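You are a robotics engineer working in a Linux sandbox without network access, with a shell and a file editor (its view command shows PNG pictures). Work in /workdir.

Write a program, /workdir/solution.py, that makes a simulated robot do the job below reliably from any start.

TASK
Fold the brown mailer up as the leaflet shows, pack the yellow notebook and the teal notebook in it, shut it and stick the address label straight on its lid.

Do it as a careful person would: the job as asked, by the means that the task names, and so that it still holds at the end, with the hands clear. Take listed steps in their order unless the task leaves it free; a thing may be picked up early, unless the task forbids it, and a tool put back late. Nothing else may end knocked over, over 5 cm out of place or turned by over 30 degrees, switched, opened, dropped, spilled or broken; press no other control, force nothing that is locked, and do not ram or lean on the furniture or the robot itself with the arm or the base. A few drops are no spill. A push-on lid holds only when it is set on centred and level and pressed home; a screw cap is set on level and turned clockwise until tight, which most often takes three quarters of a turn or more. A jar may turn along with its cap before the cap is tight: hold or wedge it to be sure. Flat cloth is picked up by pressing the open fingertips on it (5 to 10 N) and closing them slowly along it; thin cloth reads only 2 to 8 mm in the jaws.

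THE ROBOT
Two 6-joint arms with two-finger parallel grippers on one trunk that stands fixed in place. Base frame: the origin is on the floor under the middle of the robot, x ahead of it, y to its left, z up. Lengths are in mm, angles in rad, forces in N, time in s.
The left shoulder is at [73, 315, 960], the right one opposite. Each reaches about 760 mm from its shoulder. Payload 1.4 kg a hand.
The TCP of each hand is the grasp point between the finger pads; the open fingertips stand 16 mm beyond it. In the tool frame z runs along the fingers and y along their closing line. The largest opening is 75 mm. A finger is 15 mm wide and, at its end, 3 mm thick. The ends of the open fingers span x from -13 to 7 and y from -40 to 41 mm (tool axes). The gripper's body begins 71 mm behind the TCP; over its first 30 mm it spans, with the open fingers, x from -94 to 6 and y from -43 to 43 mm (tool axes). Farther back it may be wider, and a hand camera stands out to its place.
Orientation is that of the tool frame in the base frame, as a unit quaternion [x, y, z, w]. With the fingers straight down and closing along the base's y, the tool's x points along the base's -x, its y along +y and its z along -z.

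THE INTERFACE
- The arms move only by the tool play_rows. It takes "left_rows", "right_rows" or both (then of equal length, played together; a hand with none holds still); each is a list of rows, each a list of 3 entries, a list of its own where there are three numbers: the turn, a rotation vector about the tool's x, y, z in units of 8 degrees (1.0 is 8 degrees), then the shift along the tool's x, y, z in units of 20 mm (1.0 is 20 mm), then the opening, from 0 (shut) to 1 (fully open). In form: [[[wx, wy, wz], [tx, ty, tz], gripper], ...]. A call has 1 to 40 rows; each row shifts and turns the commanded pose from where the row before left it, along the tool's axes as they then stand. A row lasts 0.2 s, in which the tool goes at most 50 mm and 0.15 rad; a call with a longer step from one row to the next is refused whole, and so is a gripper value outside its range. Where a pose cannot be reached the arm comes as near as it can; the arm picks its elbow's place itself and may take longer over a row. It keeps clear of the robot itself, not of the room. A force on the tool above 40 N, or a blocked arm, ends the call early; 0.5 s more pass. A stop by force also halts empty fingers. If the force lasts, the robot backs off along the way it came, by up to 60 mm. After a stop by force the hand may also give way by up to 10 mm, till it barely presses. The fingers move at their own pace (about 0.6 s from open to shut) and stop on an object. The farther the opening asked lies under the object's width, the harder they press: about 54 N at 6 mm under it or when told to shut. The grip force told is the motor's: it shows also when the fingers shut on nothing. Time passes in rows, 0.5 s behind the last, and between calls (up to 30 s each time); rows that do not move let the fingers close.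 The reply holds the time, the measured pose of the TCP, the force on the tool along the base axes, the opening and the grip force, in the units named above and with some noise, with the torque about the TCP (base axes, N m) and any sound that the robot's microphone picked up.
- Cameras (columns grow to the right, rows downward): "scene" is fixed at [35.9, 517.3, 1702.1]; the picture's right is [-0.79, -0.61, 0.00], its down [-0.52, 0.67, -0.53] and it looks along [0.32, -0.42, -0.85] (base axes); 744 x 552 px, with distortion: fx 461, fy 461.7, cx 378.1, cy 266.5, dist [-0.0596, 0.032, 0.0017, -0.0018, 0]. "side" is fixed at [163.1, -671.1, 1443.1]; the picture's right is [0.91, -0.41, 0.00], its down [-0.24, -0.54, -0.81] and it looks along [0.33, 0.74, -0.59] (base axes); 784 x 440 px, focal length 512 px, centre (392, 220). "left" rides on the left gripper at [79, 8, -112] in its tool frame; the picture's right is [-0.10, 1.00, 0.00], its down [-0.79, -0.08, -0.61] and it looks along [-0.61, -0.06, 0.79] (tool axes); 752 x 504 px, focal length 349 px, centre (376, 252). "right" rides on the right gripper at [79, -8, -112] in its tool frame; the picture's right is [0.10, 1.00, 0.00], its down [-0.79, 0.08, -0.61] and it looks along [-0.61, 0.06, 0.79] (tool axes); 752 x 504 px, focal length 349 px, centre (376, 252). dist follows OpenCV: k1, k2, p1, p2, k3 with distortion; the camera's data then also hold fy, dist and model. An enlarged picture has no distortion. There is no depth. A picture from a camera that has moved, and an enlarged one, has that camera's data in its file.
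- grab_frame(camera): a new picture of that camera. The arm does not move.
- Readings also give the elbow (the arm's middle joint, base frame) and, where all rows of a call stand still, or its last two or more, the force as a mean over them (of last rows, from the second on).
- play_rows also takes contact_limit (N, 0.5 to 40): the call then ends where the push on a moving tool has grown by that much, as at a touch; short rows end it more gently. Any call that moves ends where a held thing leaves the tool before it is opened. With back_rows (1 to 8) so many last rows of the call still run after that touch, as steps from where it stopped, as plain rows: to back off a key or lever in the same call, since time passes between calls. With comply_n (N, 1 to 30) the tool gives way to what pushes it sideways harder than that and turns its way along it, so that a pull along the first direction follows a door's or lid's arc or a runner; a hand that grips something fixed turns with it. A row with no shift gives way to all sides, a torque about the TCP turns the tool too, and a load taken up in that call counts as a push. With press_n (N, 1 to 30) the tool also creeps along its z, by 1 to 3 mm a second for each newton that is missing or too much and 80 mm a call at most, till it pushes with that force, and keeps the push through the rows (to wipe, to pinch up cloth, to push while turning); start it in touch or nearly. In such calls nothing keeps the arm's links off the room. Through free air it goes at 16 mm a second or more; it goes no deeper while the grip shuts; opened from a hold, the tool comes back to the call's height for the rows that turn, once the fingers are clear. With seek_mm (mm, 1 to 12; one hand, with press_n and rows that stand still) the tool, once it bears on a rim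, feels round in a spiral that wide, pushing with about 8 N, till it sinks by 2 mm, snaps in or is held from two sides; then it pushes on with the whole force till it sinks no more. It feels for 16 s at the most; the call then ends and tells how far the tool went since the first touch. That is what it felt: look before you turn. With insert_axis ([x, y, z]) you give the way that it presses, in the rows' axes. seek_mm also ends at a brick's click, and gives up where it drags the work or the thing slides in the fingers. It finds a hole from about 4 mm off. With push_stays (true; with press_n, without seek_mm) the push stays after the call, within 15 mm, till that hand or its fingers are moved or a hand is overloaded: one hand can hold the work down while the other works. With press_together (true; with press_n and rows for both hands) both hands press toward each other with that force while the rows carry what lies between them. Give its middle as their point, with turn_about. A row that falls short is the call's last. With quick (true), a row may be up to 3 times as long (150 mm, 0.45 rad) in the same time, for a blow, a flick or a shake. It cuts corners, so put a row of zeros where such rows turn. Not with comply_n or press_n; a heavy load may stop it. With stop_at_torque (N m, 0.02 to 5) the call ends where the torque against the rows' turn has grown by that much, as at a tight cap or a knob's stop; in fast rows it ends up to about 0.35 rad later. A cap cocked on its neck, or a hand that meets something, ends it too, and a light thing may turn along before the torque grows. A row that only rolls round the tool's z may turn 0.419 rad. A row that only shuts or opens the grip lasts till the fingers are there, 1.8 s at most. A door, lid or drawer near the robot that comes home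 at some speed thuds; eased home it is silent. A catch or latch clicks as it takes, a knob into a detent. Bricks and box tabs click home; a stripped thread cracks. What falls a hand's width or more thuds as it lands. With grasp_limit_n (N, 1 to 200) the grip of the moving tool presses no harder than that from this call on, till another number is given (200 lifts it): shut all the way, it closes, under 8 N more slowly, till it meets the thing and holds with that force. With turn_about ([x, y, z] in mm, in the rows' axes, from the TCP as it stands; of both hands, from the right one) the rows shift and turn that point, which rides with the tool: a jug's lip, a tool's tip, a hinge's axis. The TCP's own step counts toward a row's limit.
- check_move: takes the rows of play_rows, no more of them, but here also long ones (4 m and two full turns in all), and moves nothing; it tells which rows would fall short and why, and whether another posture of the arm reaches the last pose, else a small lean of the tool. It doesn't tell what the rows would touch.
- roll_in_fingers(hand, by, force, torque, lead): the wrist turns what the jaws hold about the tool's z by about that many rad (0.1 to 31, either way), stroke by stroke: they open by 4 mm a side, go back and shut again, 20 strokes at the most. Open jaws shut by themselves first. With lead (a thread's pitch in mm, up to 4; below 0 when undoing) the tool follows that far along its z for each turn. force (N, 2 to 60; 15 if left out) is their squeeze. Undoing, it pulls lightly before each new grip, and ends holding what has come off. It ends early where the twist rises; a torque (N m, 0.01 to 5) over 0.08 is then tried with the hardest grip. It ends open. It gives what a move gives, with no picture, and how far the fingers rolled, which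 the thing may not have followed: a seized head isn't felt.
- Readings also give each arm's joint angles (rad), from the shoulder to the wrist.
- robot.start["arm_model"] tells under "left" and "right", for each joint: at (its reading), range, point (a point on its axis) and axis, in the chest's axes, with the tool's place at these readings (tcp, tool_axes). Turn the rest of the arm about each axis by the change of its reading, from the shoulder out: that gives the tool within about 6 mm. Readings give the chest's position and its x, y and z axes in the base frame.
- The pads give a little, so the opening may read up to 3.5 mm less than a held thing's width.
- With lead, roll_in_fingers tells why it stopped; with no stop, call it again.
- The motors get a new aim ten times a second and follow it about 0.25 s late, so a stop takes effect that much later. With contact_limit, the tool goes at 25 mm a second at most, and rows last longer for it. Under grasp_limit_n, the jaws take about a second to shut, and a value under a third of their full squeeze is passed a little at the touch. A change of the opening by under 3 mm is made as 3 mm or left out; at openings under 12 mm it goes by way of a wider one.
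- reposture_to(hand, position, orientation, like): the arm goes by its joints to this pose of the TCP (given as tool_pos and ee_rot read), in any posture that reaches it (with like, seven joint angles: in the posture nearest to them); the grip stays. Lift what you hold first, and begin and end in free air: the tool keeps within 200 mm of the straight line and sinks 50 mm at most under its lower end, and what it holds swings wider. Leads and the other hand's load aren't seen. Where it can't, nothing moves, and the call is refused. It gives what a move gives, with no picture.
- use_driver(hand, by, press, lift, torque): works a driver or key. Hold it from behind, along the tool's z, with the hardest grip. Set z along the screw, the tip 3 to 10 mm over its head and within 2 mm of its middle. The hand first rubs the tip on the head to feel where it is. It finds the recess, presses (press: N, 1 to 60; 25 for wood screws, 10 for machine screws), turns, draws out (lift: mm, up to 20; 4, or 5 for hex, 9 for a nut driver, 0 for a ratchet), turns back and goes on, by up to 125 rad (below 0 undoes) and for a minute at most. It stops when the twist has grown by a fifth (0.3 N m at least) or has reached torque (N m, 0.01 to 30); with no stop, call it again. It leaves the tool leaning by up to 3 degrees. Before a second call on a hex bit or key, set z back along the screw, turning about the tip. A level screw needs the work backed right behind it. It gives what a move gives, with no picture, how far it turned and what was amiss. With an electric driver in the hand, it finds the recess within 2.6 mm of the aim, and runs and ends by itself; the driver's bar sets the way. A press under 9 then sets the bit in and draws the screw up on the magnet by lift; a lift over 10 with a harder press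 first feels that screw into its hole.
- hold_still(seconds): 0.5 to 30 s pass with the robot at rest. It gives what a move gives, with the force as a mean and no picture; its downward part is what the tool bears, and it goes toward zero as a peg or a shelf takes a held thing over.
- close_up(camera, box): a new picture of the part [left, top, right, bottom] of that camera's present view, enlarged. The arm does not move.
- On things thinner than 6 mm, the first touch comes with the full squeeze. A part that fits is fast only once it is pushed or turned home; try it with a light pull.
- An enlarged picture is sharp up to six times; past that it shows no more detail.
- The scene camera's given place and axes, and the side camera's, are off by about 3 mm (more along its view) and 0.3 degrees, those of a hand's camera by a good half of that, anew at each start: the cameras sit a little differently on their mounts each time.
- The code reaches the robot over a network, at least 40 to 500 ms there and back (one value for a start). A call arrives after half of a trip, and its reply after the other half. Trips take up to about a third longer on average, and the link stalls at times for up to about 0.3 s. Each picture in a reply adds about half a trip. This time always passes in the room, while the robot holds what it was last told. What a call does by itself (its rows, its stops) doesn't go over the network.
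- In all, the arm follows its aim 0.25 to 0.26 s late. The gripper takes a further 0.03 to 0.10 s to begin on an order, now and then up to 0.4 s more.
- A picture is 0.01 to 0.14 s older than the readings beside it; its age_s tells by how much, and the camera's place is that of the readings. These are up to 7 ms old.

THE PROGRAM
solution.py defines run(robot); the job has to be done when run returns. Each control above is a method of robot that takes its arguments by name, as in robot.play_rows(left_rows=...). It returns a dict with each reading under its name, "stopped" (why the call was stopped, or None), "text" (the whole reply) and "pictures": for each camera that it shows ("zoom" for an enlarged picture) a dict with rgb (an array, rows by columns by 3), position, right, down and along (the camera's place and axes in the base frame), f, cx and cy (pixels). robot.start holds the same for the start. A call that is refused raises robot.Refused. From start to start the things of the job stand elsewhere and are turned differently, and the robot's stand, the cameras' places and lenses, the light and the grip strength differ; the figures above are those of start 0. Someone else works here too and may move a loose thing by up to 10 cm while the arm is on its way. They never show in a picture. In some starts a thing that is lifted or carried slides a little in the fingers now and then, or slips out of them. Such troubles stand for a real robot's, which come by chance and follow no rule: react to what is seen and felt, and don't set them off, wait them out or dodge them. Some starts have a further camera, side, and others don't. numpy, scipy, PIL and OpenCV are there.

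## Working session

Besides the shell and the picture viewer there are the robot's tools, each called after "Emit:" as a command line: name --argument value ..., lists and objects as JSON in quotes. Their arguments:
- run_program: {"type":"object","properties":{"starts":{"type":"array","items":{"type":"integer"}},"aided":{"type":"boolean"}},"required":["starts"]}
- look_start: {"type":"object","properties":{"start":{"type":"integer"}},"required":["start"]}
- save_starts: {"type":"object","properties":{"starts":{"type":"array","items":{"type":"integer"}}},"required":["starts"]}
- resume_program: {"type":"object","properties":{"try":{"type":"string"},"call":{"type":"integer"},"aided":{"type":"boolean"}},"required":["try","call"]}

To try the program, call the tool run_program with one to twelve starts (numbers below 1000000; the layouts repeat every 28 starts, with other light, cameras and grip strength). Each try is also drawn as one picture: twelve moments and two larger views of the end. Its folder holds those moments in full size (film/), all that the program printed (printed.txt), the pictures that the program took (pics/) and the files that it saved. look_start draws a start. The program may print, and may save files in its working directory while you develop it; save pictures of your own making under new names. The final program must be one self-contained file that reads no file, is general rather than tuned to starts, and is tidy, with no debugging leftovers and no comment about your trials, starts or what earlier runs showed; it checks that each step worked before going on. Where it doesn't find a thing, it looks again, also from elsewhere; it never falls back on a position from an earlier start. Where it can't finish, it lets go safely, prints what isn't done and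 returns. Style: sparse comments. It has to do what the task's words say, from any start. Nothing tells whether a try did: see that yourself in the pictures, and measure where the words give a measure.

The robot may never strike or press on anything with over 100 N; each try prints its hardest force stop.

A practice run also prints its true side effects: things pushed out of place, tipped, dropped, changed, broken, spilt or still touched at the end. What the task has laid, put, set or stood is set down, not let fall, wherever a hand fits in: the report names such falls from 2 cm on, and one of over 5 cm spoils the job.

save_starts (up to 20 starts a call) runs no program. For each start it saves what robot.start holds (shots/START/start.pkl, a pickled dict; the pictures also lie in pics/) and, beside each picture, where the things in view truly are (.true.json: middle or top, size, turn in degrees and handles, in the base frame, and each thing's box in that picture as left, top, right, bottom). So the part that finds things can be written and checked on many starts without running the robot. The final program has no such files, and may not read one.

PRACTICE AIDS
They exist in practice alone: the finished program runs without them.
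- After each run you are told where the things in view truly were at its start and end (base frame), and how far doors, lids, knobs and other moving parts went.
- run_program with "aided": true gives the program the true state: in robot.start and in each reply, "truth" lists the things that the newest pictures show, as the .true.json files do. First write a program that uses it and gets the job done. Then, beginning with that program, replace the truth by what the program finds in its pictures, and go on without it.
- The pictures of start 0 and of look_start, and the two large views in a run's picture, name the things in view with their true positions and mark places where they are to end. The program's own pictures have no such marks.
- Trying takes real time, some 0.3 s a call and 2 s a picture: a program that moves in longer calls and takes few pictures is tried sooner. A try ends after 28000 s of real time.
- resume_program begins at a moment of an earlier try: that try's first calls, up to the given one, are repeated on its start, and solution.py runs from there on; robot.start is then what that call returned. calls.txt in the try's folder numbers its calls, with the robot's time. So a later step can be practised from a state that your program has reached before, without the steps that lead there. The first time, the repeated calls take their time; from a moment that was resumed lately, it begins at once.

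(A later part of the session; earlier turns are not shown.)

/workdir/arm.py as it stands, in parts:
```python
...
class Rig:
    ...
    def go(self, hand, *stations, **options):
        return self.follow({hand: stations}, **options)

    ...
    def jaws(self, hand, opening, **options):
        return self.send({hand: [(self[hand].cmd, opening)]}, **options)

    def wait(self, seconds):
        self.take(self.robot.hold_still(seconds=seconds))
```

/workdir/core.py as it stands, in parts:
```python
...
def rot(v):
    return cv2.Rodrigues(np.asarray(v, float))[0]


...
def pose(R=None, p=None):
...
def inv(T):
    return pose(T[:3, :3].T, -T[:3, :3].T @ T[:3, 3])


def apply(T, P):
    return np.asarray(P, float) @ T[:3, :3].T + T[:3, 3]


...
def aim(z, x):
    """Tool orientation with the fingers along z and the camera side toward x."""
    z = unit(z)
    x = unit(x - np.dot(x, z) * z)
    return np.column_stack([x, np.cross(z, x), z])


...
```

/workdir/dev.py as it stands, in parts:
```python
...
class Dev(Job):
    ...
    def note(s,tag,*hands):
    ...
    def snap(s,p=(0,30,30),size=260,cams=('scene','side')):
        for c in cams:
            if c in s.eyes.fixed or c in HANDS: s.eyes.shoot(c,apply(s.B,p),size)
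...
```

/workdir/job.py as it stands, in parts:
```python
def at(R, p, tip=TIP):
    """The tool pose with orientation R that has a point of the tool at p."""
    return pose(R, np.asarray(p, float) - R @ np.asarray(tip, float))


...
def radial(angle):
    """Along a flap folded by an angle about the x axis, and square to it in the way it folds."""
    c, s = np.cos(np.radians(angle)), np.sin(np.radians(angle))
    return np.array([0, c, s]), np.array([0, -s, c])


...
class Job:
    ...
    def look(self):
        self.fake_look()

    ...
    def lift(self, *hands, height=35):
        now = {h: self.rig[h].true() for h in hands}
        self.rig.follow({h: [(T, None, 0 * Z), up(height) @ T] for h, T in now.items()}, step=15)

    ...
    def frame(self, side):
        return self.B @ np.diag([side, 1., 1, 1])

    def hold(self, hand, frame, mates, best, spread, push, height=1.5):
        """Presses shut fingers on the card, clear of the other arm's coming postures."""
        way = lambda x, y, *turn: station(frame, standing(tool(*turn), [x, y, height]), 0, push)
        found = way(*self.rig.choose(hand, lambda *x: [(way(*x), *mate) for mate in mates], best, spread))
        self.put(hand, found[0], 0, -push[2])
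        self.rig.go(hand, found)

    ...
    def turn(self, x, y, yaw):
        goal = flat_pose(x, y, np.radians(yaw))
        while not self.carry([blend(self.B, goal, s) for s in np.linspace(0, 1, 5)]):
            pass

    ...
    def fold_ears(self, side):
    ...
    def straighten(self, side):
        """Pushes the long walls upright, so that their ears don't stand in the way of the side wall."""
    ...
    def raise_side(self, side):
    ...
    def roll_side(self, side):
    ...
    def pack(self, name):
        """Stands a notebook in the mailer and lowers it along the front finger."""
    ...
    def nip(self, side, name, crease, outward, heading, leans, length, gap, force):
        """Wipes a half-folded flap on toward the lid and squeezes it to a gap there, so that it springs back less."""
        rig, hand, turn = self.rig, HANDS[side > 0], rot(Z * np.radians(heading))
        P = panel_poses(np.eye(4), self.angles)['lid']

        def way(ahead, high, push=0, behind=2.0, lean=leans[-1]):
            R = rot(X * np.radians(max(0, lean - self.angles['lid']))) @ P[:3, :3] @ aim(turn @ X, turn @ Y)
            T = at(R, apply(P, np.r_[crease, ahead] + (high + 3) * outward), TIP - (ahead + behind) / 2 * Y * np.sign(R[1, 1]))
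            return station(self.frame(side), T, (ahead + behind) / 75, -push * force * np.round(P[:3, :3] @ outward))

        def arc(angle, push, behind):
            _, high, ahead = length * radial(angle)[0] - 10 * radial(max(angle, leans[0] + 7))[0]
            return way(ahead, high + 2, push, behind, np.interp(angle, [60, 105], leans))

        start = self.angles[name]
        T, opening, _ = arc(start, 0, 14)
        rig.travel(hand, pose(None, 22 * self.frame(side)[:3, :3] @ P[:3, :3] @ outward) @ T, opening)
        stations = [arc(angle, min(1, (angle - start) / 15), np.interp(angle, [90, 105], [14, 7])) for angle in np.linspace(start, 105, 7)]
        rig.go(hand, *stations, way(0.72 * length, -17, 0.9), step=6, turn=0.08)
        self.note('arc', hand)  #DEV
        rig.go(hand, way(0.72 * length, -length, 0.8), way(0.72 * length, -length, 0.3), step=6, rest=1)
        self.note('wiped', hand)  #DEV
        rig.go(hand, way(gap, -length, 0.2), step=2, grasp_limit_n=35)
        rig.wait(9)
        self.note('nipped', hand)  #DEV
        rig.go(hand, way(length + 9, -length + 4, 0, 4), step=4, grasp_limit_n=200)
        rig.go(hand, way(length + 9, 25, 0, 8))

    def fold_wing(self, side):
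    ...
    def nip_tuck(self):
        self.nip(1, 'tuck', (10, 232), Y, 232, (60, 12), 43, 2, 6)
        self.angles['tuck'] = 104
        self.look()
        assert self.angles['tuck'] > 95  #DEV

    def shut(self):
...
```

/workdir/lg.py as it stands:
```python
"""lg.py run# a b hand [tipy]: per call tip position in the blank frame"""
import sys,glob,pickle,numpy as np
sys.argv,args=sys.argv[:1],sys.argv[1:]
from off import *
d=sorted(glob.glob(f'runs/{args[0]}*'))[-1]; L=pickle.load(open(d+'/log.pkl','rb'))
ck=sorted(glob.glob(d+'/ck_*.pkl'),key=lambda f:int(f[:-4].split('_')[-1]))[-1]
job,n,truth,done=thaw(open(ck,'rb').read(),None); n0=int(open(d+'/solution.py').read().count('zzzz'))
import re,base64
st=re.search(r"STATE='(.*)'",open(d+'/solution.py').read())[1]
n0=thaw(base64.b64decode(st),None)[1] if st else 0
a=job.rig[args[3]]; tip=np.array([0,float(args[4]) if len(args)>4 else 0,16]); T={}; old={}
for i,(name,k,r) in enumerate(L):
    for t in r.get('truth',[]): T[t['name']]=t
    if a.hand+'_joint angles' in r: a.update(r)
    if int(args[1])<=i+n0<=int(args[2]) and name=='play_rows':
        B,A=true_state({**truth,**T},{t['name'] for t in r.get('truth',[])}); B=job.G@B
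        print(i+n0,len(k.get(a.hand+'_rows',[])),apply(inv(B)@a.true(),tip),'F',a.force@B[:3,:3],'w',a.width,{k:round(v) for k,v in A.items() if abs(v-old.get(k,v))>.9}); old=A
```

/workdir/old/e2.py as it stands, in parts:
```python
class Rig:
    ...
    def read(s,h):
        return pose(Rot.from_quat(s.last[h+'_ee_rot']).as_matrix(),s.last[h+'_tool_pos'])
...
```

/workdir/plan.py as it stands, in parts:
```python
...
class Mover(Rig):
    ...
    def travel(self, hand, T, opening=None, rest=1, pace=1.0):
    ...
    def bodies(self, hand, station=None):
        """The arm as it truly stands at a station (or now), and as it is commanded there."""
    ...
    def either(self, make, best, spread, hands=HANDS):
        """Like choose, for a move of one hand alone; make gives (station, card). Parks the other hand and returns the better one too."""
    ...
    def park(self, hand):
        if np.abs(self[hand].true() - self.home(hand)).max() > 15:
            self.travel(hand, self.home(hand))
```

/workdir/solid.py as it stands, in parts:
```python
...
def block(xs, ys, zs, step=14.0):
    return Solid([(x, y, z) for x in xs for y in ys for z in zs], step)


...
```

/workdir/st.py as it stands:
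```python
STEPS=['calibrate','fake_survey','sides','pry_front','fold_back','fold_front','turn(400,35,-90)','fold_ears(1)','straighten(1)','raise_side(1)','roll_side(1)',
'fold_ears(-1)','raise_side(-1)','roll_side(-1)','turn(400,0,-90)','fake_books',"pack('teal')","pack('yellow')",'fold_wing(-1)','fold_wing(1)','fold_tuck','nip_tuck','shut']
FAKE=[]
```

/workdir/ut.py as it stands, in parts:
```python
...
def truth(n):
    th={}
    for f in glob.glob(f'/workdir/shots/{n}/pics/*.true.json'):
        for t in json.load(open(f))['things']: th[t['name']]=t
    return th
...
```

```bash
cd /workdir && grep -n "def pinch_tuck" -A34 runs/059*/solution.py | cut -c1-240; python lg.py 059 365 373 right; cat dev.py; cat off.py mk.py
```

```text
1405:    def pinch_tuck(self):
1406-        """Wipes the tuck down and pinches it flat against the lid, which is bent forward in the same grip."""
1407-        rig, hand, start = self.rig, 'right', self.angles['lid']
1408-        crease = lambda lid: panel_poses(np.eye(4), {**self.angles, 'lid': lid, 'tuck': 0})['tuck'] @ pose(None, 232 * Y)
1409-
1410-        def way(lid, ahead, high, force=0, behind=2.0):
1411-            R = crease(max(lid, 12))[:3, :3] @ rot(-Z * np.radians(38)) @ aim(-Y, X)
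1412-            T = at(R, apply(crease(lid), [10, high + 3, ahead]), TIP - (ahead + behind) / 2 * Y * np.sign(R[1, 1]))
1413-            return station(self.B, T, (ahead + behind) / 75, -force * Z)
1414-
1415-        arc = lambda lid, angle, *rest: way(lid, 35 * np.sin(np.radians(angle)), 35 * np.cos(np.radians(angle)) + 1.5, *rest)
1416-        T, opening, _ = arc(start, self.angles['tuck'], 0, 12)
1417-        rig.travel(hand, up(25) @ T, opening)
1418-        rig.go(hand, T, arc(start, 75, 4, 12), arc(start, 90, 6, 10), arc(start, 105, 6.5, 6), step=6)
1419-        self.note('arc', hand)  #DEV
1420-        for high in (-17, -30, -42):
1421-            rig.go(hand, way((start + 12) / 2, 31, high, 7.5), step=6, rest=1)
1422-            self.note(f'wipe {high}', hand)  #DEV
1423-        rig.go(hand, way(12, 31, -42, 4))
1424-        rig.jaws(hand, 0, grasp_limit_n=30)
1425-        self.note('pinched', hand)  #DEV
1426-        pinched = lambda lid, force: (way(lid, 4.5, -42)[0], 0, -force * Z)
1427-        for lid in (30, 46, 61):
1428-            rig.go(hand, *[pinched(a, 1.8 / np.sin(np.radians(a))) for a in (lid - 9, lid)], rest=1)
1429-            self.note(f'lid {lid:.0f}', hand)  #DEV
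1430-        rig.wait(10)
1431-        self.snap((0, 0, 100), 200)  #DEV
1432-        rig.go(hand, pinched(52, 1), pinched(40, 0.5))
1433-        rig.go(hand, way(40, 30, -42, 0, 4), way(40, 52, -42, 0, 5), way(40, 54, 22, 0, 8), step=9, grasp_limit_n=200)
1434-        self.angles.update(tuck=103, lid=38)
1435-        self.update()
1436-        self.look()
1437-
1438-    def shut(self):
1439-        rig, hand = self.rig, 'right'
366 38 [  8.3  45.9 218.3] F [-2.3  7.7  4.2] w 42.1 {}
367 11 [ 14.4  35.1 158.2] F [ 0.4 -0.2  6.4] w 39.0 {'lid': 8, 'tuck': 114}
368 4 [ 16.8  28.8 139.1] F [-0.6  2.6  4.4] w 34.1 {'lid': 9, 'tuck': 130}
369 4 [ 16.8  30.1 125.6] F [-1.1  0.8  5.6] w 33.3 {'tuck': 132}
370 3 [ 16.8  31.9 115. ] F [-1.2 -0.2  5.3] w 33.3 {}
371 1 [ 15.9  31.  114.9] F [-0.2  4.6 -1.8] w 33.4 {}
372 1 [ 16.1  50.2 108.8] F [-0.3  0.9  0.9] w 7.5 {'lid': 6, 'tuck': 172}
373 5 [ 17.3  34.8 103.8] F [-1.8  2.7  5.8] w 7.5 {'lid': 22}


import pickle, time, io, base64, zlib, traceback
_out=[]
def print(*a): _out.append(' '.join(str(x) for x in a))
class Log:
    def __init__(s,robot):
        s.r=robot; s.start=robot.start; s.Refused=robot.Refused; s.n=0; s.truth={}; s.fresh=set(); s.log=[('start',{},s.strip(robot.start))]
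    def strip(s,r):
        s.fresh={t['name'] for t in r.get('truth',[])}
        for t in r.get('truth',[]): s.truth[t['name']]=t
        d={k:v for k,v in r.items() if k!='pictures'}
        d['pictures']={c:{k:v for k,v in p.items() if k!='rgb'} for c,p in r.get('pictures',{}).items()}
        return d
    def __getattr__(s,n):
        f=getattr(s.r,n)
        def g(**k):
            r=f(**k); s.n+=1
            for l in r.get('text','').split('\n'):
                if 'out of reach' in l or 'sound' in l or 'stopped' in l or 'heard' in l or 'click' in l: print(f'  [{s.n}]',l[:12],'..',l[-110:])
            s.log.append((n,k,s.strip(r))); return r
        return g
def freeze(obj):
    class P(pickle.Pickler):
        def persistent_id(s,o):
            if isinstance(o,Log): return 'robot'
            if isinstance(o,type) and globals().get(o.__name__) is o and o is not Rot: return 'c'+o.__name__
            if isinstance(o,np.ndarray) and o.size>150000: return 'big'
    b=io.BytesIO(); P(b,4).dump(obj); return zlib.compress(b.getvalue())
def thaw(data,robot):
    class U(pickle.Unpickler):
        def persistent_load(s,p): return robot if p=='robot' else None if p=='big' else globals()[p[1:]]
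    return U(io.BytesIO(zlib.decompress(data))).load()
SHORT={'front wall':'front','back wall':'back','lid':'lid','tuck flap':'tuck'}
for _s,_t in (('right','R'),('left','L')):
    SHORT.update({_s+' '+a:b+_t for a,b in (('front ear','fear'),('back ear','bear'),('outer wall','outer'),('wall top','top'),('inner wall','inner'),('lid wing','wing'))})
def true_state(truth,fresh=None):
    m=truth['brown mailer']; A={}; P=[[0,0,0]]; Q=[m['centre']]
    for k,t in truth.items():
        if k[13:] in SHORT: A[SHORT[k[13:]]]=t['now']
    for k,t in truth.items():
        n=SHORT.get(k[13:])
        if n and PANELS[n][0]=='floor' and (fresh is None or k in fresh): P.append(PANELS[n][1]); Q.append(t['pivot'])
    P,Q=np.array(P,float),np.array(Q,float); y0=np.radians(m['yaw'])
    x,_=solve(lambda x:(apply(flat_pose(*x),P)-Q)[:,:2].ravel(),[*m['centre'][:2],y0],[.1,.1,.001],(np.r_[m['centre'][:2],y0],[9,9,.015]),scale=1)
    return flat_pose(*x),A
def felt(a):
    links=a.links(a.q); tip=apply(links[-1]@a.tool,TIP)
    J=np.array([np.cross(T[:3,:3]@ax,tip-apply(T,p))/1000 for T,ax,p in zip(links,a.axes,a.points)])
    tau=a.STIFF*(a.ik(a.cmd)[0]-a.q-a.DRAG*a.way); w=1/(a.STIFF*a.DRAG)
    return np.linalg.lstsq(J*w[:,None],tau*w,rcond=None)[0]
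class Dev(Job):
    G=np.eye(4); CAMS=('scene','side')
    def note(s,tag,*hands):
        r=s.rig.robot; rep=s.rig.reply; t=f"{tag} #{r.n} t={rep['t']:.0f}"
        if 'brown mailer' in r.truth:
            B,A=true_state(r.truth,r.fresh); B=s.G@B; m=r.truth['brown mailer']
            t+=f" B=({B[0,3]:.1f},{B[1,3]:.1f},{np.degrees(yaw_of(B)):.1f}"+(f" z{m['centre'][2]:.0f} t{m['tilt']}" if m['tilt'] or m['centre'][2]>762 else '')+") "
            old=s.__dict__.setdefault('said',{})
            t+=' '.join(f'{k}={v:.0f}' for k,v in A.items() if abs(v-old.get(k,0))>.9); old.update({k:v for k,v in A.items() if abs(v-old.get(k,0))>.9})
        for h in hands:
            a=s.rig[h]; R=s.B[:3,:3]
            e=(apply(a.true(),TIP)-apply(a.goal,TIP))@R if a.goal is not None else None
            t+=f" |{h[0]} e={e} F={felt(a)@R} w={a.width:.0f}"
        print(t)
    def now(s):
        r=s.rig.robot
        if 'Fake' not in str(type(r.r)):
            B,A=true_state(r.truth,r.fresh); s.B=s.G@B; s.angles.update(A); s.update()
        return s.angles
    def snap(s,p=(0,30,30),size=260,cams=('scene','side')):
        for c in cams:
            if c in s.eyes.fixed or c in HANDS: s.eyes.shoot(c,apply(s.B,p),size)
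    def fake_look(s):
        s.snap(size=330,cams=s.CAMS); r=s.rig.robot
        B,A=true_state(r.truth,r.fresh); s.B=s.G@B; s.angles.update(A); s.update()
    def told(s,name):
        t=s.rig.robot.truth.get(name+' notebook'); return f"{apply(inv(s.B)@s.G,t['centre'])} tilt{t['tilt']}"
    def fake_books(s):
        T=s.rig.robot.truth; h=T['sample holder']; R=rot(Z*np.radians(h['yaw']+90))
        s.books={n:s.G@pose(R,T[n+' notebook']['centre']) for n in ('teal','yellow')}
        s.rig.things['holder']=[(block((-60,60),(-52,52),(-16,17)),s.G@pose(R,h['centre']))]
        for n,B in s.books.items(): s.rig.things[n]=[(BOOK,B)]
    def fake_survey(s):
        r=s.rig.robot; s.snap(size=600); T=r.truth; s.G=s.B@inv(true_state(T)[0])
        f=lambda t:s.G@pose(rot(Z*np.radians(t['yaw'])),t['centre'])
        if 'sample holder' in T: s.rig.things['holder']=[(block((-52,52),(-60,60),(-16,17)),f(T['sample holder'])),(block((-35,35),(-73,73),(-8,86)),f(T['sample holder']))]
        if 'address label' in T: s.rig.things['feeder']=[(block((-60,60),(-45,100),(-75,1)),f(T['address label']))]
        s.update()
_shoot=Eyes.shoot
def shoot(eyes,camera,*a,**k):
    v=_shoot(eyes,camera,*a,**k); r=eyes.robot
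    SHOTS.append(dict(n=r.n,camera=camera,T=v.T,gain=v.gain,q={h:(eyes.rig[h].q,eyes.rig[h].width,eyes.rig[h].errors) for h in HANDS},truth=dict(r.truth),fresh=r.fresh))
    return v
SHOTS=[]; Eyes.shoot=shoot
def run(robot):
    robot=Log(robot); job=None
    try:
        if STATE:
            job,robot.n,robot.truth,done=thaw(base64.b64decode(STATE),robot); job.rig.take(robot.start); robot.strip(robot.start)
        else: job,done=Dev(robot),[]
        for step in STEPS[STEPS.index(done[-1])+1 if done else 0:]:
            print('==',step); t=time.time(); eval('job.'+step+('' if '(' in step else '()')); done.append(step)
            job.rig.take(robot.hold_still(seconds=.5)); job.note(f'done {time.time()-t:.0f}s')
            open(f'ck_{len(done)}_{robot.n}.pkl','wb').write(freeze((job,robot.n,robot.truth,done)))
    except Exception: print(traceback.format_exc()[-900:])
    finally:
        pickle.dump(robot.log,open('log.pkl','wb')); pickle.dump((SHOTS,job and job.G),open('shots.pkl','wb')); open('notes.txt','w').write('\n'.join(_out)+'\n')
"""off.py steps.py [run# [start] ck#] : dry run from a checkpoint"""
import sys,os,pickle,glob,json,mk,builtins
ck=mk.find(sys.argv[2:]) if __name__=='__main__' else None
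from draw import *
exec(mk.source(sys.argv[1] if __name__=='__main__' else 'st.py',ck)); print=builtins.print
FAKE=globals().get('FAKE',[])
Arm.bent=lambda a:a.goal if a.goal is not None else a.true()
class Fake:
    Refused=Exception
    def __init__(s,start): s.start=start; s.r=dict(start,stopped=None,text=''); s.r.pop('truth',None); s.T={}
    def play_rows(s,**k):
        r=s.r=dict(s.r)
        for h in HANDS:
            T=s.T.setdefault(h,Chain(h).fk(np.delete(r[h+'_joint angles'],2)))
            for w,t,g in k.get(h+'_rows',[]):
                if np.linalg.norm(t)*20>50.01 or np.linalg.norm(w)*np.radians(8)>.1501: print('  !! ROW TOO LONG',h)
                T=T@pose(rot(np.radians(8)*np.array(w)),20*np.array(t)); r[h+'_gripper_width']=75*g
            s.T[h]=T; r[h+'_joint angles']=np.insert(PL[h][0] if h in PL else Chain(h).ik(T)[0],2,0)
        r['t']+=.7+.2*len(k.get('left_rows') or k.get('right_rows')); return r
    def hold_still(s,**k): return s.r
JOB=[]; PL={}; CM={}; WORST={}; BAD={}; FILM=[]
_drive=Rig.drive
def drive(rig,plans,*a,**k):
    for h in HANDS: PL.setdefault(h,(rig[h].q,rig[h].grip))
    for i in range(len(next(iter(plans.values())))):
        for h in plans: PL[h]=plans[h][i][:2]
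        S={h:rig.body(h,*PL[h]) for h in HANDS}
        for h in plans: CM[h]=rig[h].command(plans[h][i][0],plans[h][i][2],0)
        C={h:hand_solids(rig[h],CM.get(h,rig[h].cmd),PL[h][1],whole=True) for h in HANDS}
        v={'hands':(gap(S['left'],S['right']),10),'cmd hands':(gap(C['left'],C['right']),5),'cmd stand':(min(gap(C[h][:17],STAND) for h in plans),5),'cmd margin':(min(100*rig[h].margin(CM[h]) for h in plans),2)}
        for h in plans:
            v.update({f'{h} {n}':(gap(S[h][:17],p),10) for n,p in rig.things.items() if n!='mailer'})
            v.update({h+' table':(lowest(S[h])-760,-.5),h+' slack':(100*rig[h].slack(rig[h].true(PL[h][0]+rig[h].sag(PL[h][0]))),8)})
        if JOB and JOB[0].angles['back']>60: v.update({h+' lid':(gap(S[h][:17],card_solids(JOB[0].B,JOB[0].angles,[k for k in PANELS if k not in ('lid','tuck','wingL','wingR')])),3) for h in plans})
        for n,(x,lim) in v.items():
            if x<lim:
                if x<WORST.get(n,99): BAD[n]=(S,rig.things.get('mailer',[]))
                WORST[n]=round(float(min(x,WORST.get(n,99))),1)
    return _drive(rig,plans,*a,**k)
Rig.drive=drive
def note(s,tag,*h):
    if WORST: print(tag,'!!',WORST); WORST.clear()
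    if tag!='end': FILM.append((tag,{h:s.rig.body(h) for h in HANDS},s.rig.things['mailer'],s.B))
def shot(tag,S,M,B,view): return draw([(S['left'][:17]+S['left'][20:],(200,120,90)),(S['right'][:17]+S['right'][20:],(110,190,110)),(M,(110,160,215))],B,view,title=tag)
Dev.now=lambda s:s.angles; Dev.note=note; Dev.snap=lambda *a,**k:None; Dev.look=Dev.fake_look=lambda s,*a,**k:(s.angles.update(FAKE.pop(0) if FAKE else {}),s.update())
def why(rig,hand,station,mate,card):
    a=rig[hand]; T=inv(a.stand(a.errors))@station[0]; q=a.ik(T)[0]-a.errors[:6]; m=np.minimum(q-a.LO,a.HI-q)
    real,told=rig.bodies(hand,station)
    v={f'j{m.argmin()+1}':100*m.min(),'reach':100*(q[2]-.55) if a.ik(T)[1]<0 else -31-a.ik(T)[1]}
    v.update({n:gap(real[:17]+real[20:],p) for n,p in rig.things.items() if n!='mailer'})
    v.update(mate=gap(real[:17]+real[20:],mate[0]),cmdmate=gap(told[:19],mate[1][:19]),cmdstand=gap(told[:17],STAND),self=gap(told[:13],told[17:20]),table=lowest(real[8:17])-755,
        twist=200*(.42-np.linalg.norm(rotvec(real[8][1][:3,:3].T@told[8][1][:3,:3]))))
    for c in card: v['card '+[k for k in CARD if CARD[k].corners.shape==c[0].corners.shape and np.allclose(CARD[k].corners,c[0].corners)][0]]=5+2*gap(real[:17],[c])
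    return {k:round(float(x)) for k,x in v.items() if x<12}
_fit=Mover.fit
def fit(rig,hand,make,best,spread):
    mark,x=_fit(rig,hand,make,best,spread)
    w=[why(rig,hand,*m) for m in make(*x)]
    if any(w): print('    why',w)
    return mark,x
Mover.fit=fit
def revive(ck):
    d=os.path.dirname(ck); n=int(ck[:-4].split('_')[-1]); L=pickle.load(open(d+'/log.pkl','rb'))
    robot=Log(Fake(L[0][2])); job,_,robot.truth,done=thaw(open(ck,'rb').read(),robot); robot.r.__init__(job.rig.reply); PL.clear(); CM.clear()
    robot.r.T={h:job.rig[h].cmd for h in HANDS}
    JOB[:]=[job]; return job,done
if __name__=='__main__':
    job,done=revive(ck)
    for step in STEPS[STEPS.index(done[-1])+1:]:
        t=time.time(); eval('job.'+step+('' if '(' in step else '()')); job.note('end'); print('==',step,f"{time.time()-t:.1f}s cpu, t={job.rig.reply['t']:.0f}")
    V=eval(os.environ.get('V','[(-60,25),(0,0),(-90,89)]'))
    if 'F' in os.environ: sheet([shot(*f,v) for f in eval('FILM['+os.environ['F']+']') for v in V],max(3,len(V)) if len(V)>1 else 4)
    elif BAD: sheet([shot(n,*b,job.B,v) for n,b in list(BAD.items())[:3] for v in V])
"""mk.py steps.py [run# [start] ck#]  -> solution.py"""
import sys,glob,base64
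SRC='core model vis arm solid plan sight job'.split()
def source(steps,ck=None):
    st=base64.b64encode(open(ck,'rb').read()).decode() if ck else ''
    return ''.join(open(f'/workdir/{f}.py').read() for f in SRC+['dev'])+open(steps).read()+f'\nSTATE={st!r}\n'
def find(args):
    if not args: return None
    run=f'runs/{int(args[0]):03d}_'+(f'start{args[1]}' if len(args)>2 else '*')
    return glob.glob(f'{run}/ck_{args[-1]}_*.pkl')[0]
if __name__=='__main__':
    ck=find(sys.argv[2:]); open('solution.py','w').write(source(sys.argv[1],ck))
    if ck: print('try',ck.split('/')[1],'call',ck[:-4].split('_')[-1])
```

```bash
cd /workdir
python - <<'E'
s=open('job.py').read()
a=s.index("        stations = [arc(angle, min(1, (angle - start) / 15)")
b=s.index("        self.note('nipped', hand)")
s=s[:a]+'''        for part in (np.linspace(start, 105, 7), (118, 130, 142)):
            pushes = [min(1, (angle - start) / 15, 1.05 * radial(angle)[0][2] + (angle < 90)) for angle in part]
            rig.go(hand, *[arc(angle, push, np.interp(angle, [90, 105, 120], [14, 7, 2])) for angle, push in zip(part, pushes)], step=5, turn=0.08)
            self.note('arc', hand)  #DEV
        rig.go(hand, way(19, 4 - length, 0.45), way(19, -length, 0.2), step=4, rest=1)
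        self.note('wiped', hand)  #DEV
        rig.go(hand, way(gap, -length, 0.1), step=2, grasp_limit_n=35)
        rig.wait(9)
'''+s[b:]
s=s.replace("rig.go(hand, *stations, way(0.72 * length, -17, 0.9), step=6, turn=0.08)","")
s+='''
    def label_grip(self, pitch, slant, camera, back=0.0):
        """The tool with the label's overhanging end between the jaws, in the label's frame."""
        return pose(None, -31 * Y) @ pose(rot(-X * np.radians(pitch)), [0, 0, 0]) @ at(rot(Z * np.radians(slant)) @ aim(Y, camera * X), -back * Y)

    def on_lid(self):
        return self.B @ pose(None, [0, 1.75, 49.5])

    def take_label(self):
        rig, hand, L, lid = self.rig, 'right', self.label, self.on_lid()

        def make(pitch, slant, lay):
            G = lambda *back: self.label_grip(pitch, slant, 1, *back)
            stations = [(L @ G(), 0.48), (L @ G(30), 0.48), (L @ pose(None, [0, -25, 45]) @ G(), 0)]
            stations += [(lid @ pose(None, shift) @ self.label_grip(lay, slant, 1), 0) for shift in ([0, 0, 6], [0, 20, 60], [0, -30, 10])]
            return [((T, opening, 0 * Z), []) for T, opening in stations]

        _, (pitch, slant, lay) = rig.either(make, [30, -15, 35], [30, 25, 20], [hand])
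        G = lambda *back: self.label_grip(pitch, slant, 1, *back)
        rig.travel(hand, L @ G(30), 0.48)
        rig.go(hand, L @ G(), step=8, rest=2)
        self.snap_at(L[:3, 3], 90)  #DEV
        rig.jaws(hand, 0, grasp_limit_n=25)
        self.note('gripped ' + self.told_label(), hand)  #DEV
        self.snap_at(L[:3, 3], 90)  #DEV
        for shift in ([0, -3, 12], [0, -12, 30], [0, -20, 55], [0, -25, 80]):
            rig.go(hand, L @ pose(None, shift) @ G(), step=6, rest=1)
            self.note('peel ' + self.told_label(), hand)  #DEV
            self.snap_at(L[:3, 3] + 20 * Z, 110, ('side',))  #DEV
        self.grip = slant, lay

    def stick_label(self):
        rig, hand, lid, (slant, lay) = self.rig, 'right', self.on_lid(), self.grip
        way = lambda y, z, opening=0: (lid @ pose(None, [0, y, z]) @ self.label_grip(lay, slant, 1), opening, 0 * Z)
        reach = lambda z: 73.5 - np.sqrt(73.5 ** 2 - z ** 2)
        rig.travel(hand, way(reach(50), 85)[0], 0, pace=0.6)
        self.note('above ' + self.told_label(), hand)  #DEV
        self.snap((0, 0, 80), 110, ('scene', 'side', 'left', 'right'))  #DEV
        for z in (50, 35, 20, 5):
            rig.go(hand, way(reach(z), z), step=6, rest=1)
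            self.note(f'down {z} ' + self.told_label(), hand)  #DEV
            self.snap((0, 0, 60), 100, ('side',))  #DEV
        mates = [(rig.bodies(hand, s), []) for s in (way(0, 5), way(0, 12, 0.25), way(-35, 12, 0.25))]
        self.hold('left', lid, mates, [-5, 18, 0, 25, 300], [8, 8, 60, 15, 60], np.array([0, 0, -5.]), 0)
        self.note('held ' + self.told_label(), hand, 'left')  #DEV
        rig.go(hand, way(0, 9, 0.2), rest=3, grasp_limit_n=200)
        self.snap((0, 0, 60), 100)  #DEV
        for y in (-10, -20, -35):
            rig.go(hand, way(y, 9, 0.2), step=4, rest=1)
            self.note(f'back {y} ' + self.told_label(), hand)  #DEV
        self.snap((0, 0, 60), 100)  #DEV
        rig.park(hand)
        T = inv(lid) @ rig['left'].goal
        for y in (0, -20, -38):
            rig.go('left', (lid @ pose(None, (y - 18) * Y) @ T, 0, -4 * Z), step=6)
            self.note(f'wipe {y} ' + self.told_label(), 'left')  #DEV
        self.lift('left')
        rig.park('left')
        self.snap((0, 0, 60), 100)  #DEV
        self.note('end ' + str(rig.robot.truth['address label']))  #DEV
'''
open('job.py','w').write(s)
s=open('dev.py').read()
s=s.replace("    def fake_books(s):",'''    def snap_at(s,p,size,cams=('scene','side')): s.snap(apply(inv(s.B),p),size,cams)
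    def told_label(s):
        t=s.rig.robot.truth['address label']; return f"L{np.array(t['centre'])} yaw{t['yaw']} tilt{t['tilt']}"
    def fake_label(s):
        t=s.rig.robot.truth['address label']; s.label=s.G@pose(rot(Z*np.radians(t['yaw'])),t['centre'])
        s.rig.things['feeder']=[(block((-60,60),(-9,99),(-75,0)),s.label),(block((-50,50),(-19,-9),(-10,0)),s.label)]
    def fake_books(s):''')
open('dev.py','w').write(s)
s=open('job.py').read()
s=s.replace("        assert self.angles['tuck'] > 95  #DEV\n","")
s=s.replace("""        self.look()
        rig.wait(20)
        self.note('later')  #DEV""","""        self.angles['lid'] = 90
        rig.park(hand)
        self.look()
        rig.wait(20)
        self.note('later')  #DEV""")
open('job.py','w').write(s)
E
cat > st.py <<'E'
STEPS=['calibrate','fake_survey','sides','pry_front','fold_back','fold_front','turn(400,35,-90)','fold_ears(1)','straighten(1)','raise_side(1)','roll_side(1)',
'fold_ears(-1)','raise_side(-1)','roll_side(-1)','turn(400,0,-90)','fake_books',"pack('teal')","pack('yellow')",'fold_wing(-1)','fold_wing(1)','fold_tuck','nip_tuck','again','shut','fake_label','take_label','stick_label']
FAKE=[]
Dev.again=lambda s:s.angles['tuck']<95 and s.nip_tuck()
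E
F=-22::2 V='[(0,5)]' python off.py st.py 60 20 | grep -v "^[-a-zA-Z0-9 .]*.* !! {'[a-z]* lid': [-0-9.]*}$"; cat sight.py vis.py
```

```text
resync right [-1.5 -0.7  4.9]
resync left [0. 0. 0.]
== fold_tuck 0.6s cpu, t=894
== nip_tuck 0.4s cpu, t=912
== again 0.0s cpu, t=912
== shut 0.6s cpu, t=940
== fake_label 0.0s cpu, t=940
fit right [ 51.1 -25.2  37.6] 8.6
    why [{'feeder': 9, 'self': 11}, {'stand': 10, 'self': 9}, {'self': 11}, {}, {}, {}]
gripped L[ 278. -277.  835.] yaw-113.0 tilt0 !! {'right stand': 9.5, 'right feeder': 8.6}
peel L[ 278. -277.  835.] yaw-113.0 tilt0 !! {'right feeder': 9.1}
== take_label 1.4s cpu, t=953
fit left [ -2.9  22.2 -32.5  23.1 333.8] 20.0
== stick_label 8.8s cpu, t=993


def plane(z, x=(-100, 1100), y=(-700, 700), mm=4.0):
    xs, ys = np.meshgrid(np.arange(*x, mm), np.arange(*y, mm))
    return np.stack([xs, ys, np.full(xs.shape, z)], -1)


def flat_pose(x, y, yaw):
    return pose(rot(Z * yaw), [x, y, TABLE + 1.5])


def yaw_of(T):
    return np.arctan2(T[1, 0], T[0, 0])


def find_flat_blank(views):
    """Rough pose of the flat blank, and how well it matches (1 is a perfect match in one view)."""
    grid, n = plane(TABLE), 82
    seen = sum(sample(np.where(v.hidden > 0, 0, 2.0 * v.card - 1), v.project(grid)) for v in views)
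    best = (-np.inf, None)
    for yaw in np.radians(np.arange(0, 360, 3)):
        shape = np.zeros((2 * n + 1, 2 * n + 1), np.uint8)
        for *_, outline in PANELS.values():
            cv2.fillPoly(shape, [np.int32(((outline @ rot(Z * yaw).T)[:, :2] / 4 + n) * 16)], 1, shift=4)
        shape = 2 * shape.astype(np.float32) - cv2.dilate(shape, cv2.getStructuringElement(cv2.MORPH_ELLIPSE, (13, 13)))
        score = cv2.matchTemplate(seen, shape, cv2.TM_CCORR) / np.abs(shape).sum()
        i, j = np.unravel_index(score.argmax(), score.shape)
        if score[i, j] > best[0]:
            best = (score[i, j], flat_pose(*grid[i + n, j + n, :2], yaw))
    return best


def across(view, P, along, out, T=None):
    """Picture positions of edge points, with the edges' normals there that point to the side of out."""
    uv = view.project(P, T)
    t = view.project(P + along, T) - uv
    n = np.c_[t[:, 1], -t[:, 0]] / np.maximum(np.linalg.norm(t, axis=1, keepdims=True), 1e-6)
    return uv, n * np.where(((view.project(P + out, T) - uv) * n).sum(1, keepdims=True) < 0, -1, 1)


def match_outline(view, B, T, reach):
    """The flat blank's outline in a view: model points, where they show, and the normals."""
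    out = FLAT_OUT @ B[:3, :3].T
    uv, n = across(view, apply(B, FLAT), np.cross(Z, out), out, T)
    shift, ok = find_edges(view, view.warm, uv, n, reach, 5 if view.f[0] < 600 else 3)
    ok &= view.inside(uv, 3)
    return FLAT[ok], (uv + shift[:, None] * n)[ok], n[ok]


def align(view, B, reaches):
    """Matches the outline while the camera is let go where the picture says."""
    T = view.T
    for reach in reaches:
        P, seen, n = match = match_outline(view, B, T, reach)
        if len(P) < 30:
            return None
        miss = lambda d: ((view.project(apply(B, P), nudge(T, d)) - seen) * n).sum(1)
        d, _ = solve(miss, np.zeros(6), [1e-4] * 3 + [0.05] * 3, (np.zeros(6), [0.03] * 3 + [6] * 3), max(reach / 2, 1))
        good = (np.abs(miss(d)) < 1.2).sum()
        T = nudge(T, d)
    return match if good > max(60, 0.7 * len(P)) else None


class Eyes:
    """Takes pictures with true camera poses, and learns those poses from the flat blank."""

    def __init__(self, rig):
        self.rig, self.robot = rig, rig.robot
        self.fixed = {c: View(p) for c, p in rig.robot.start['pictures'].items() if c not in HANDS}
        self.offsets = {c: np.eye(4) for c in self.fixed}

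    def shoot(self, camera, around=None, size=260.0):
        """A new view; of a fixed camera enlarged about a point, if one is given."""
        rig = self.rig
        if around is not None and camera in self.fixed:
            whole = self.fixed[camera]
            T = self.offsets[camera] @ whole.T
            half = max(size * whole.f[0] / np.linalg.norm(around - T[:3, 3]), 45) * np.array([1, 0.8])
            uv = np.clip(whole.project(around, T), half, [whole.w, whole.h] - half)
            box = np.clip(np.r_[uv - half, uv + half], 0, [whole.w, whole.h] * 2)
            view = View(self.robot.close_up(camera=camera, box=[int(v) for v in box])['pictures']['zoom'], whole.gain)
        else:
            view = View(self.robot.grab_frame(camera=camera)['pictures'][camera])
        view.camera, view.told = camera, view.T
        if camera in HANDS:
            view.q = rig[camera].loaded()
        self.place(view)
        view.parts = [part for h in HANDS for part in rig.body(h, opening=rig[h].width / 75)[:9 if h == camera else None]]
        view.hidden = view.cover(view.parts, 4)
        return view

    def place(self, view):
        view.T = self.rig[view.camera].camera(view.q) if view.camera in HANDS else self.offsets[view.camera] @ view.told

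    def look_pose(self, hand, target, direction, distance, turn):
        """The tool pose from which the free part of the hand's picture shows the target."""
        R = aim(direction, [np.cos(turn), np.sin(turn), 0]) @ rot(Y * 0.33)
        return pose(R, target - unit(direction) * distance - R @ self.rig[hand].mount[:3, 3])

    def tour(self, hand, target, count):
        """Poses that show the target from postures as different as can be."""
        rig, arm, found = self.rig, self.rig[hand], []
        around = rig.around(hand)
        for _ in range(3000):
            way = np.r_[RANDOM.uniform(-0.9, 0.9, 2), -1]
            T = self.look_pose(hand, target + RANDOM.uniform(-40, 40, 3) * [1, 1, 0], way, RANDOM.uniform(270, 400), RANDOM.uniform(0, 2 * np.pi))
            if len(found) < 70 and arm.slack(T) > 0.15 and rig.room(hand, arm.joints_for(T), 0, around) >= 25:
                found.append((arm.joints_for(T), T))
        chosen = [(arm.q, None)]
        for _ in range(min(count, len(found))):
            chosen.append(max(found, key=lambda f: min(np.linalg.norm((f[0] - c[0]) * [2, 2, 2, 1, 1, 0.7]) for c in chosen)))
        order, left = chosen[:1], chosen[1:]
        while left:
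            order.append(left.pop(int(np.argmin([np.abs(c[0] - order[-1][0]).sum() for c in left]))))
        return [T for _, T in order[1:]]

    def fit_arm(self, hand, B, matches):
        arm = self.rig[hand]
        miss = lambda e: np.concatenate([((v.project(apply(B, P), arm.camera(v.q, e)) - seen) * n).sum(1) for v, (P, seen, n) in matches])
        for scale in (30, 6, 2):
            arm.errors, _ = solve(miss, arm.errors, arm.SIGMA * 1e-3, (np.zeros(18), arm.SIGMA), scale)

    def fit_all(self, B, matches):
        """Both arms' errors, the fixed cameras and the blank's pose together."""
        rig, cameras = self.rig, list(self.fixed)

        def unpack(x):
            moves = {c: nudge(self.fixed[c].T, x[39 + 6 * i:45 + 6 * i]) @ inv(self.fixed[c].T) for i, c in enumerate(cameras)}
            return flat_pose(*x[36:39]), dict(zip(HANDS, (x[:18], x[18:36]))), moves

        def miss(x):
            B, errors, moves = unpack(x)
            at = lambda v: rig[v.camera].camera(v.q, errors[v.camera]) if v.camera in HANDS else moves[v.camera] @ v.told
            return np.concatenate([((v.project(apply(B, P), at(v)) - seen) * n).sum(1) for v, (P, seen, n) in matches])

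        sigma = np.r_[Arm.SIGMA, Arm.SIGMA, 100, 100, 1, ([0.006] * 3 + [3, 3, 6]) * len(cameras)]
        mean = np.r_[np.zeros(36), B[:2, 3], yaw_of(B), np.zeros(6 * len(cameras))]
        x = np.r_[rig['left'].errors, rig['right'].errors, mean[36:]]
        for scale in (12, 3):
            x, _ = solve(miss, x, sigma * 1e-3, (mean, sigma), scale)
        B, errors, self.offsets = unpack(x)
        for h in HANDS:
            rig[h].errors, rig[h].goal = errors[h], None
        return B, np.median(np.abs(miss(x)))

    def calibrate(self):
        """Returns the blank's pose and the views taken."""
        rig = self.rig
        rig.things['unseen'] = [(block((200, 900), (-600, 600), (700, 865), 40), np.eye(4)), (block((620, 900), (-600, 600), (700, 1020), 40), np.eye(4))]
        for h in HANDS:
            rig.park(h)
        views = [self.shoot(c) for c in (*self.fixed, *HANDS)]
        score, B = find_flat_blank(views)
        if score < 0.5:
            raise Stuck('the flat mailer is not in sight')
        middle, matches = apply(B, [0, 50, 0]), []
        for c in self.fixed:
            views.append(self.shoot(c, middle, 310))
            matches.append((views[-1], align(views[-1], B, (24, 16, 10, 6, 4, 3))))
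        for h in HANDS:
            mine = []
            for T in self.tour(h, middle, 9):
                rig.travel(h, T, 0, rest=3)
                views.append(self.shoot(h))
                match = align(views[-1], B, (40, 30, 20, 12, 8, 5, 3, 2)[2 * (len(mine) > 2):])
                if match:
                    mine.append((views[-1], match))
                    self.fit_arm(h, B, mine)
                print('cal', h, match and len(match[0]))  #DEV
            if len(mine) < 4:
                raise Stuck(f'the {h} camera does not show the mailer well enough')
            matches += mine
            rig.park(h)
        B, miss = self.fit_all(B, [m for m in matches if m[1]])
        for view in views:
            self.place(view)
        B, miss = self.fit_all(B, [(v, match_outline(v, B, v.T, 3)) for v in views])
        print('cal', B[:2, 3], np.degrees(yaw_of(B)), miss)  #DEV
        for view in views:
            self.place(view)
        del rig.things['unseen']
        return B, views


def camera_pose(pic):
    U, _, V = np.linalg.svd(np.column_stack([pic['right'], pic['down'], pic['along']]))
    return pose(U @ V, pic['position'])


class View:
    """One picture with its camera; T is the camera's pose (right, down, along)."""

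    def __init__(self, pic, gain=None):
        self.rgb = np.asarray(pic['rgb'], np.float32)
        self.T = camera_pose(pic)
        self.f = np.array([pic['f'], pic.get('fy') or pic['f']])
        self.c = np.array([pic['cx'], pic['cy']]) - 0.5
        self.dist = pic.get('dist')
        self.h, self.w = self.rgb.shape[:2]
        self.gain = self.balance() if gain is None else gain
        self.rgb = self.rgb * self.gain.astype(np.float32)
        r, g, b = cv2.GaussianBlur(self.rgb, (0, 0), 0.7).transpose(2, 0, 1)
        self.warm, self.light = r - b, (r + g + b) / 3
        self.card = (r - b > 0.24 * r) & (r - b < 0.66 * r) & (g > 0.62 * r) & (g < 0.9 * r) & (r > 45)

    def balance(self):
        px = self.rgb[::4, ::4].reshape(-1, 3)
        hi, lo = px.max(1), px.min(1)
        grey = px[(hi - lo < 0.24 * hi) & (hi > 70) & (hi < 250)]
        if len(grey) < 200:
            return np.ones(3)
        grey = grey[grey[:, 1] >= np.percentile(grey[:, 1], 40)]
        return np.median(grey[:, 1:2] / grey, axis=0)

    def cover(self, parts, pad):
        """Where the solids show in the picture."""
        mask = np.zeros((self.h, self.w), np.uint8)
        for solid, T in parts:
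            C = apply(inv(self.T) @ T, solid.points)
            C = C[C[:, 2] > 25]
            if len(C) > 2:
                cv2.fillConvexPoly(mask, cv2.convexHull(np.int32(C[:, :2] / C[:, 2:] * self.f + self.c)), 1)
        return cv2.dilate(mask, np.ones((2 * pad + 1, 2 * pad + 1))).astype(np.float32)

    def project(self, P, T=None):
        T = self.T if T is None else T
        C = (np.asarray(P, float) - T[:3, 3]) @ T[:3, :3]
        xy = C[..., :2] / np.maximum(C[..., 2:], 1)
        if self.dist is not None:
            k1, k2, p1, p2, k3 = self.dist
            x, y = xy[..., 0], xy[..., 1]
            r2 = x * x + y * y
            g = 1 + k1 * r2 + k2 * r2 ** 2 + k3 * r2 ** 3
            xy = np.stack([x * g + 2 * p1 * x * y + p2 * (r2 + 2 * x * x), y * g + p1 * (r2 + 2 * y * y) + 2 * p2 * x * y], -1)
        return xy * self.f + self.c

    def inside(self, uv, pad=0):
        return (uv[..., 0] >= pad) & (uv[..., 0] < self.w - 1 - pad) & (uv[..., 1] >= pad) & (uv[..., 1] < self.h - 1 - pad)


def sample(image, uv, border=0):
    uv = np.clip(uv, -1e4, 1e4).astype(np.float32)
    flat = uv.reshape(-1, uv.shape[-2], 2) if uv.ndim > 2 else uv[None]
    out = cv2.remap(image.astype(np.float32), flat[..., 0], flat[..., 1], cv2.INTER_LINEAR, borderValue=(border,) * 4)
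    return out.reshape(uv.shape[:-1] + image.shape[2:])


def nudge(T, d):
    """T turned by d[:3] (rad) and shifted by d[3:] (mm), both in its own axes."""
    return T @ pose(rot(d[:3]), d[3:])


def solve(residual, x, steps, prior=None, scale=1.0, rounds=3):
    """Robust Gauss-Newton; prior is (mean, sigma). Returns the estimate and its information matrix."""
    x = np.array(x, float)
    mean, sigma = prior if prior is not None else (x.copy(), np.asarray(steps) * 1e4)
    for _ in range(rounds):
        r = residual(x)
        J = np.column_stack([(residual(x + e * s) - r) / s for e, s in zip(np.eye(len(x)), steps)])
        w = 1 / (1 + (r / scale) ** 2) ** 2 / scale ** 2
        H = J.T @ (J * w[:, None]) + np.diag(1 / np.asarray(sigma) ** 2)
        x -= np.linalg.solve(H, J.T @ (w * r) + (x - mean) / np.asarray(sigma) ** 2)
    return x, H


def _cut_edges(step=4.0):
    """Points on the cut edges of each panel, with the outward direction there."""
    out = {}
    for name, (_, _, _, poly) in PANELS.items():
        pts, nrm = [], []
        for a, b in zip(poly, np.roll(poly, -1, 0)):
            L = np.linalg.norm(b - a)
            n = np.cross((b - a) / L, Z)
            k = max(1, int(L / step))
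            for p in a + (b - a) * (np.arange(k)[:, None] + 0.5) / k:
                probe = tuple((p + 0.6 * n)[:2])
                if all(cv2.pointPolygonTest(o[3][:, :2].astype(np.float32), probe, False) < 0 for o in PANELS.values()):
                    pts.append(p)
                    nrm.append(n)
        out[name] = (np.reshape(pts, (-1, 3)), np.reshape(nrm, (-1, 3)))
    return out


CUT = _cut_edges()


def _flat_outline():
    P = np.vstack([c[0] for c in CUT.values()])
    N = np.vstack([c[1] for c in CUT.values()])
    ax, ay = np.abs(P[:, 0]), np.abs(P[:, 1])
    keep = ~((ax < 150) & (ay > 61) & (ay < 67)) & ~((ax > 198) & (np.abs(ay - 33) < 14))
    return P[keep] + 1.5 * Z, N[keep]


FLAT, FLAT_OUT = _flat_outline()


def find_edges(view, signal, uv, normal, reach, least):
    """Offsets along the normals (px) of the steepest fall of signal, and whether there is one."""
    t = np.arange(-reach - 1, reach + 1.1, 0.5 if reach < 8 else 1.0)
    line = uv[:, None] + t[None, :, None] * normal[:, None]
    v = sample(signal, line)
    fall = (v[:, :-2] - v[:, 2:]) / (t[2] - t[0])
    fall[(sample(view.hidden, line[:, 1:-1], 1) > 0.01)] = 0
    i = np.argmax(fall * (1 - 0.5 * (t[1:-1] / (reach + 1)) ** 2), 1).clip(1, fall.shape[1] - 2)
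    k = np.arange(len(uv))
    a, b, c = fall[k, i - 1], fall[k, i], fall[k, i + 1]
    shift = np.clip((a - c) / np.minimum(a - 2 * b + c, -1e-6) / 2, -1, 1)
    return t[1:-1][i] + shift * (t[1] - t[0]), (b > least) & (a != 0) & (c != 0)
```

```bash
cd /workdir && python mk.py st.py 60 20
```

```text
try 060_start19 call 359
```

Emit:
resume_program --try "060_start19" --call 359 --aided true

```text
start 19: the program ran to its end; ended at 1066 s after 95 calls; force stops 0; side effects: none; picture: runs/062_start19/film.png
truly, at the start (base frame, mm): brown mailer middle [400.0, 119.0, 761.0], turned 163.0 degrees; yellow notebook middle [401.0, 386.0, 815.0], turned 180.0 degrees; brown mailer inside top [399.0, 116.0, 763.0], turned 163.0 degrees; teal notebook middle [405.0, 330.0, 815.0], turned 180.0 degrees; address label middle [278.0, -277.0, 835.0], turned -113.0 degrees; brown mailer right front ear middle [309.0, 237.0, 761.0], turned to -0.0 degrees (shut 90.0, open 0.0); brown mailer right lid wing middle [249.0, -16.0, 761.0], turned to 0.0 degrees (shut 90.0, open 0.0); brown mailer right back ear middle [258.0, 74.0, 761.0], turned to 0.0 degrees (shut 90.0, open 0.0); brown mailer right outer wall middle [283.0, 156.0, 761.0], turned to 0.0 degrees (shut 90.0, open 0.0); brown mailer lid middle [349.0, -44.0, 761.0], turned to -0.0 degrees (shut 90.0, open 0.0); brown mailer right wall top middle [257.0, 164.0, 761.0], turned to 0.0 degrees (shut 90.0, open 0.0); brown mailer right inner wall middle [232.0, 172.0, 761.0], turned to 0.0 degrees (shut 90.0, open 0.0); brown mailer back wall middle [374.0, 37.0, 761.0], turned to -0.0 degrees (shut 90.0, open 0.0); brown mailer front wall middle [426.0, 202.0, 761.0], turned to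 0.0 degrees (shut 90.0, open 0.0); sample holder middle [403.0, 358.0, 776.0], turned -85.0 degrees; brown mailer tuck flap middle [325.0, -122.0, 761.0], turned to -0.0 degrees (shut 90.0, open 0.0)
truly, at the end (base frame, mm): brown mailer middle [385.0, -4.0, 761.0], turned -85.0 degrees; address label middle [391.0, 1.0, 810.0], turned -84.0 degrees; label feeder middle [315.0, -293.0, 797.0], turned -113.0 degrees; sample holder middle [403.0, 358.0, 776.0], turned -85.0 degrees; brown mailer right wall top middle [393.0, -99.0, 810.0], turned to 86.6 degrees (shut 90.0, open 0.0); brown mailer left wall top middle [377.0, 91.0, 810.0], turned to 86.2 degrees (shut 90.0, open 0.0); brown mailer right outer wall middle [393.0, -102.0, 786.0], turned to 89.4 degrees (shut 90.0, open 0.0); brown mailer right inner wall middle [392.0, -95.0, 786.0], turned to 92.5 degrees (shut 90.0, open 0.0); brown mailer right lid wing middle [390.0, -90.0, 790.0], turned to 91.1 degrees (shut 90.0, open 0.0); brown mailer left outer wall middle [376.0, 94.0, 786.0], turned to 89.4 degrees (shut 90.0, open 0.0); brown mailer left inner wall middle [377.0, 87.0, 786.0], turned to 92.9 degrees (shut 90.0, open 0.0); brown mailer left lid wing middle [376.0, 82.0, 790.0], turned to 91.7 degrees (shut 90.0, open 0.0); brown mailer right back ear middle [427.0, -96.0, 784.0], turned to 89.6 degrees (shut 90.0, open 0.0); brown mailer left back ear middle [411.0, 94.0, 784.0], turned to 89.6 degrees (shut 90.0, open 0.0); brown mailer front wall middle [322.0, -9.0, 785.0], turned to 89.4 degrees (shut 90.0, open 0.0); brown mailer tuck flap middle [330.0, -9.0, 786.0], turned to 102.7 degrees (shut 90.0, open 0.0)
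truly, parts that move: brown mailer right front ear turns from 90 (shut) to 0 (open) degrees: -0 at the start, -0 to 89.5 on the way, 89.5 at the end; brown mailer right lid wing turns from 90 (shut) to 0 (open) degrees: 0 at the start, 0 to 91.2 on the way, 91.1 at the end; brown mailer right back ear turns from 90 (shut) to 0 (open) degrees: 0 at the start, 0 to 89.6 on the way, 89.6 at the end; brown mailer right outer wall turns from 90 (shut) to 0 (open) degrees: 0 at the start, 0 to 89.4 on the way, 89.4 at the end; brown mailer lid turns from 90 (shut) to 0 (open) degrees: -0 at the start, -2.9 to 91.3 on the way, 90.2 at the end; brown mailer right wall top turns from 90 (shut) to 0 (open) degrees: 0 at the start, 0 to 86.6 on the way, 86.6 at the end; brown mailer right inner wall turns from 90 (shut) to 0 (open) degrees: 0 at the start, 0 to 92.5 on the way, 92.5 at the end; brown mailer back wall turns from 90 (shut) to 0 (open) degrees: -0 at the start, -0 to 91.6 on the way, 91.6 at the end
```

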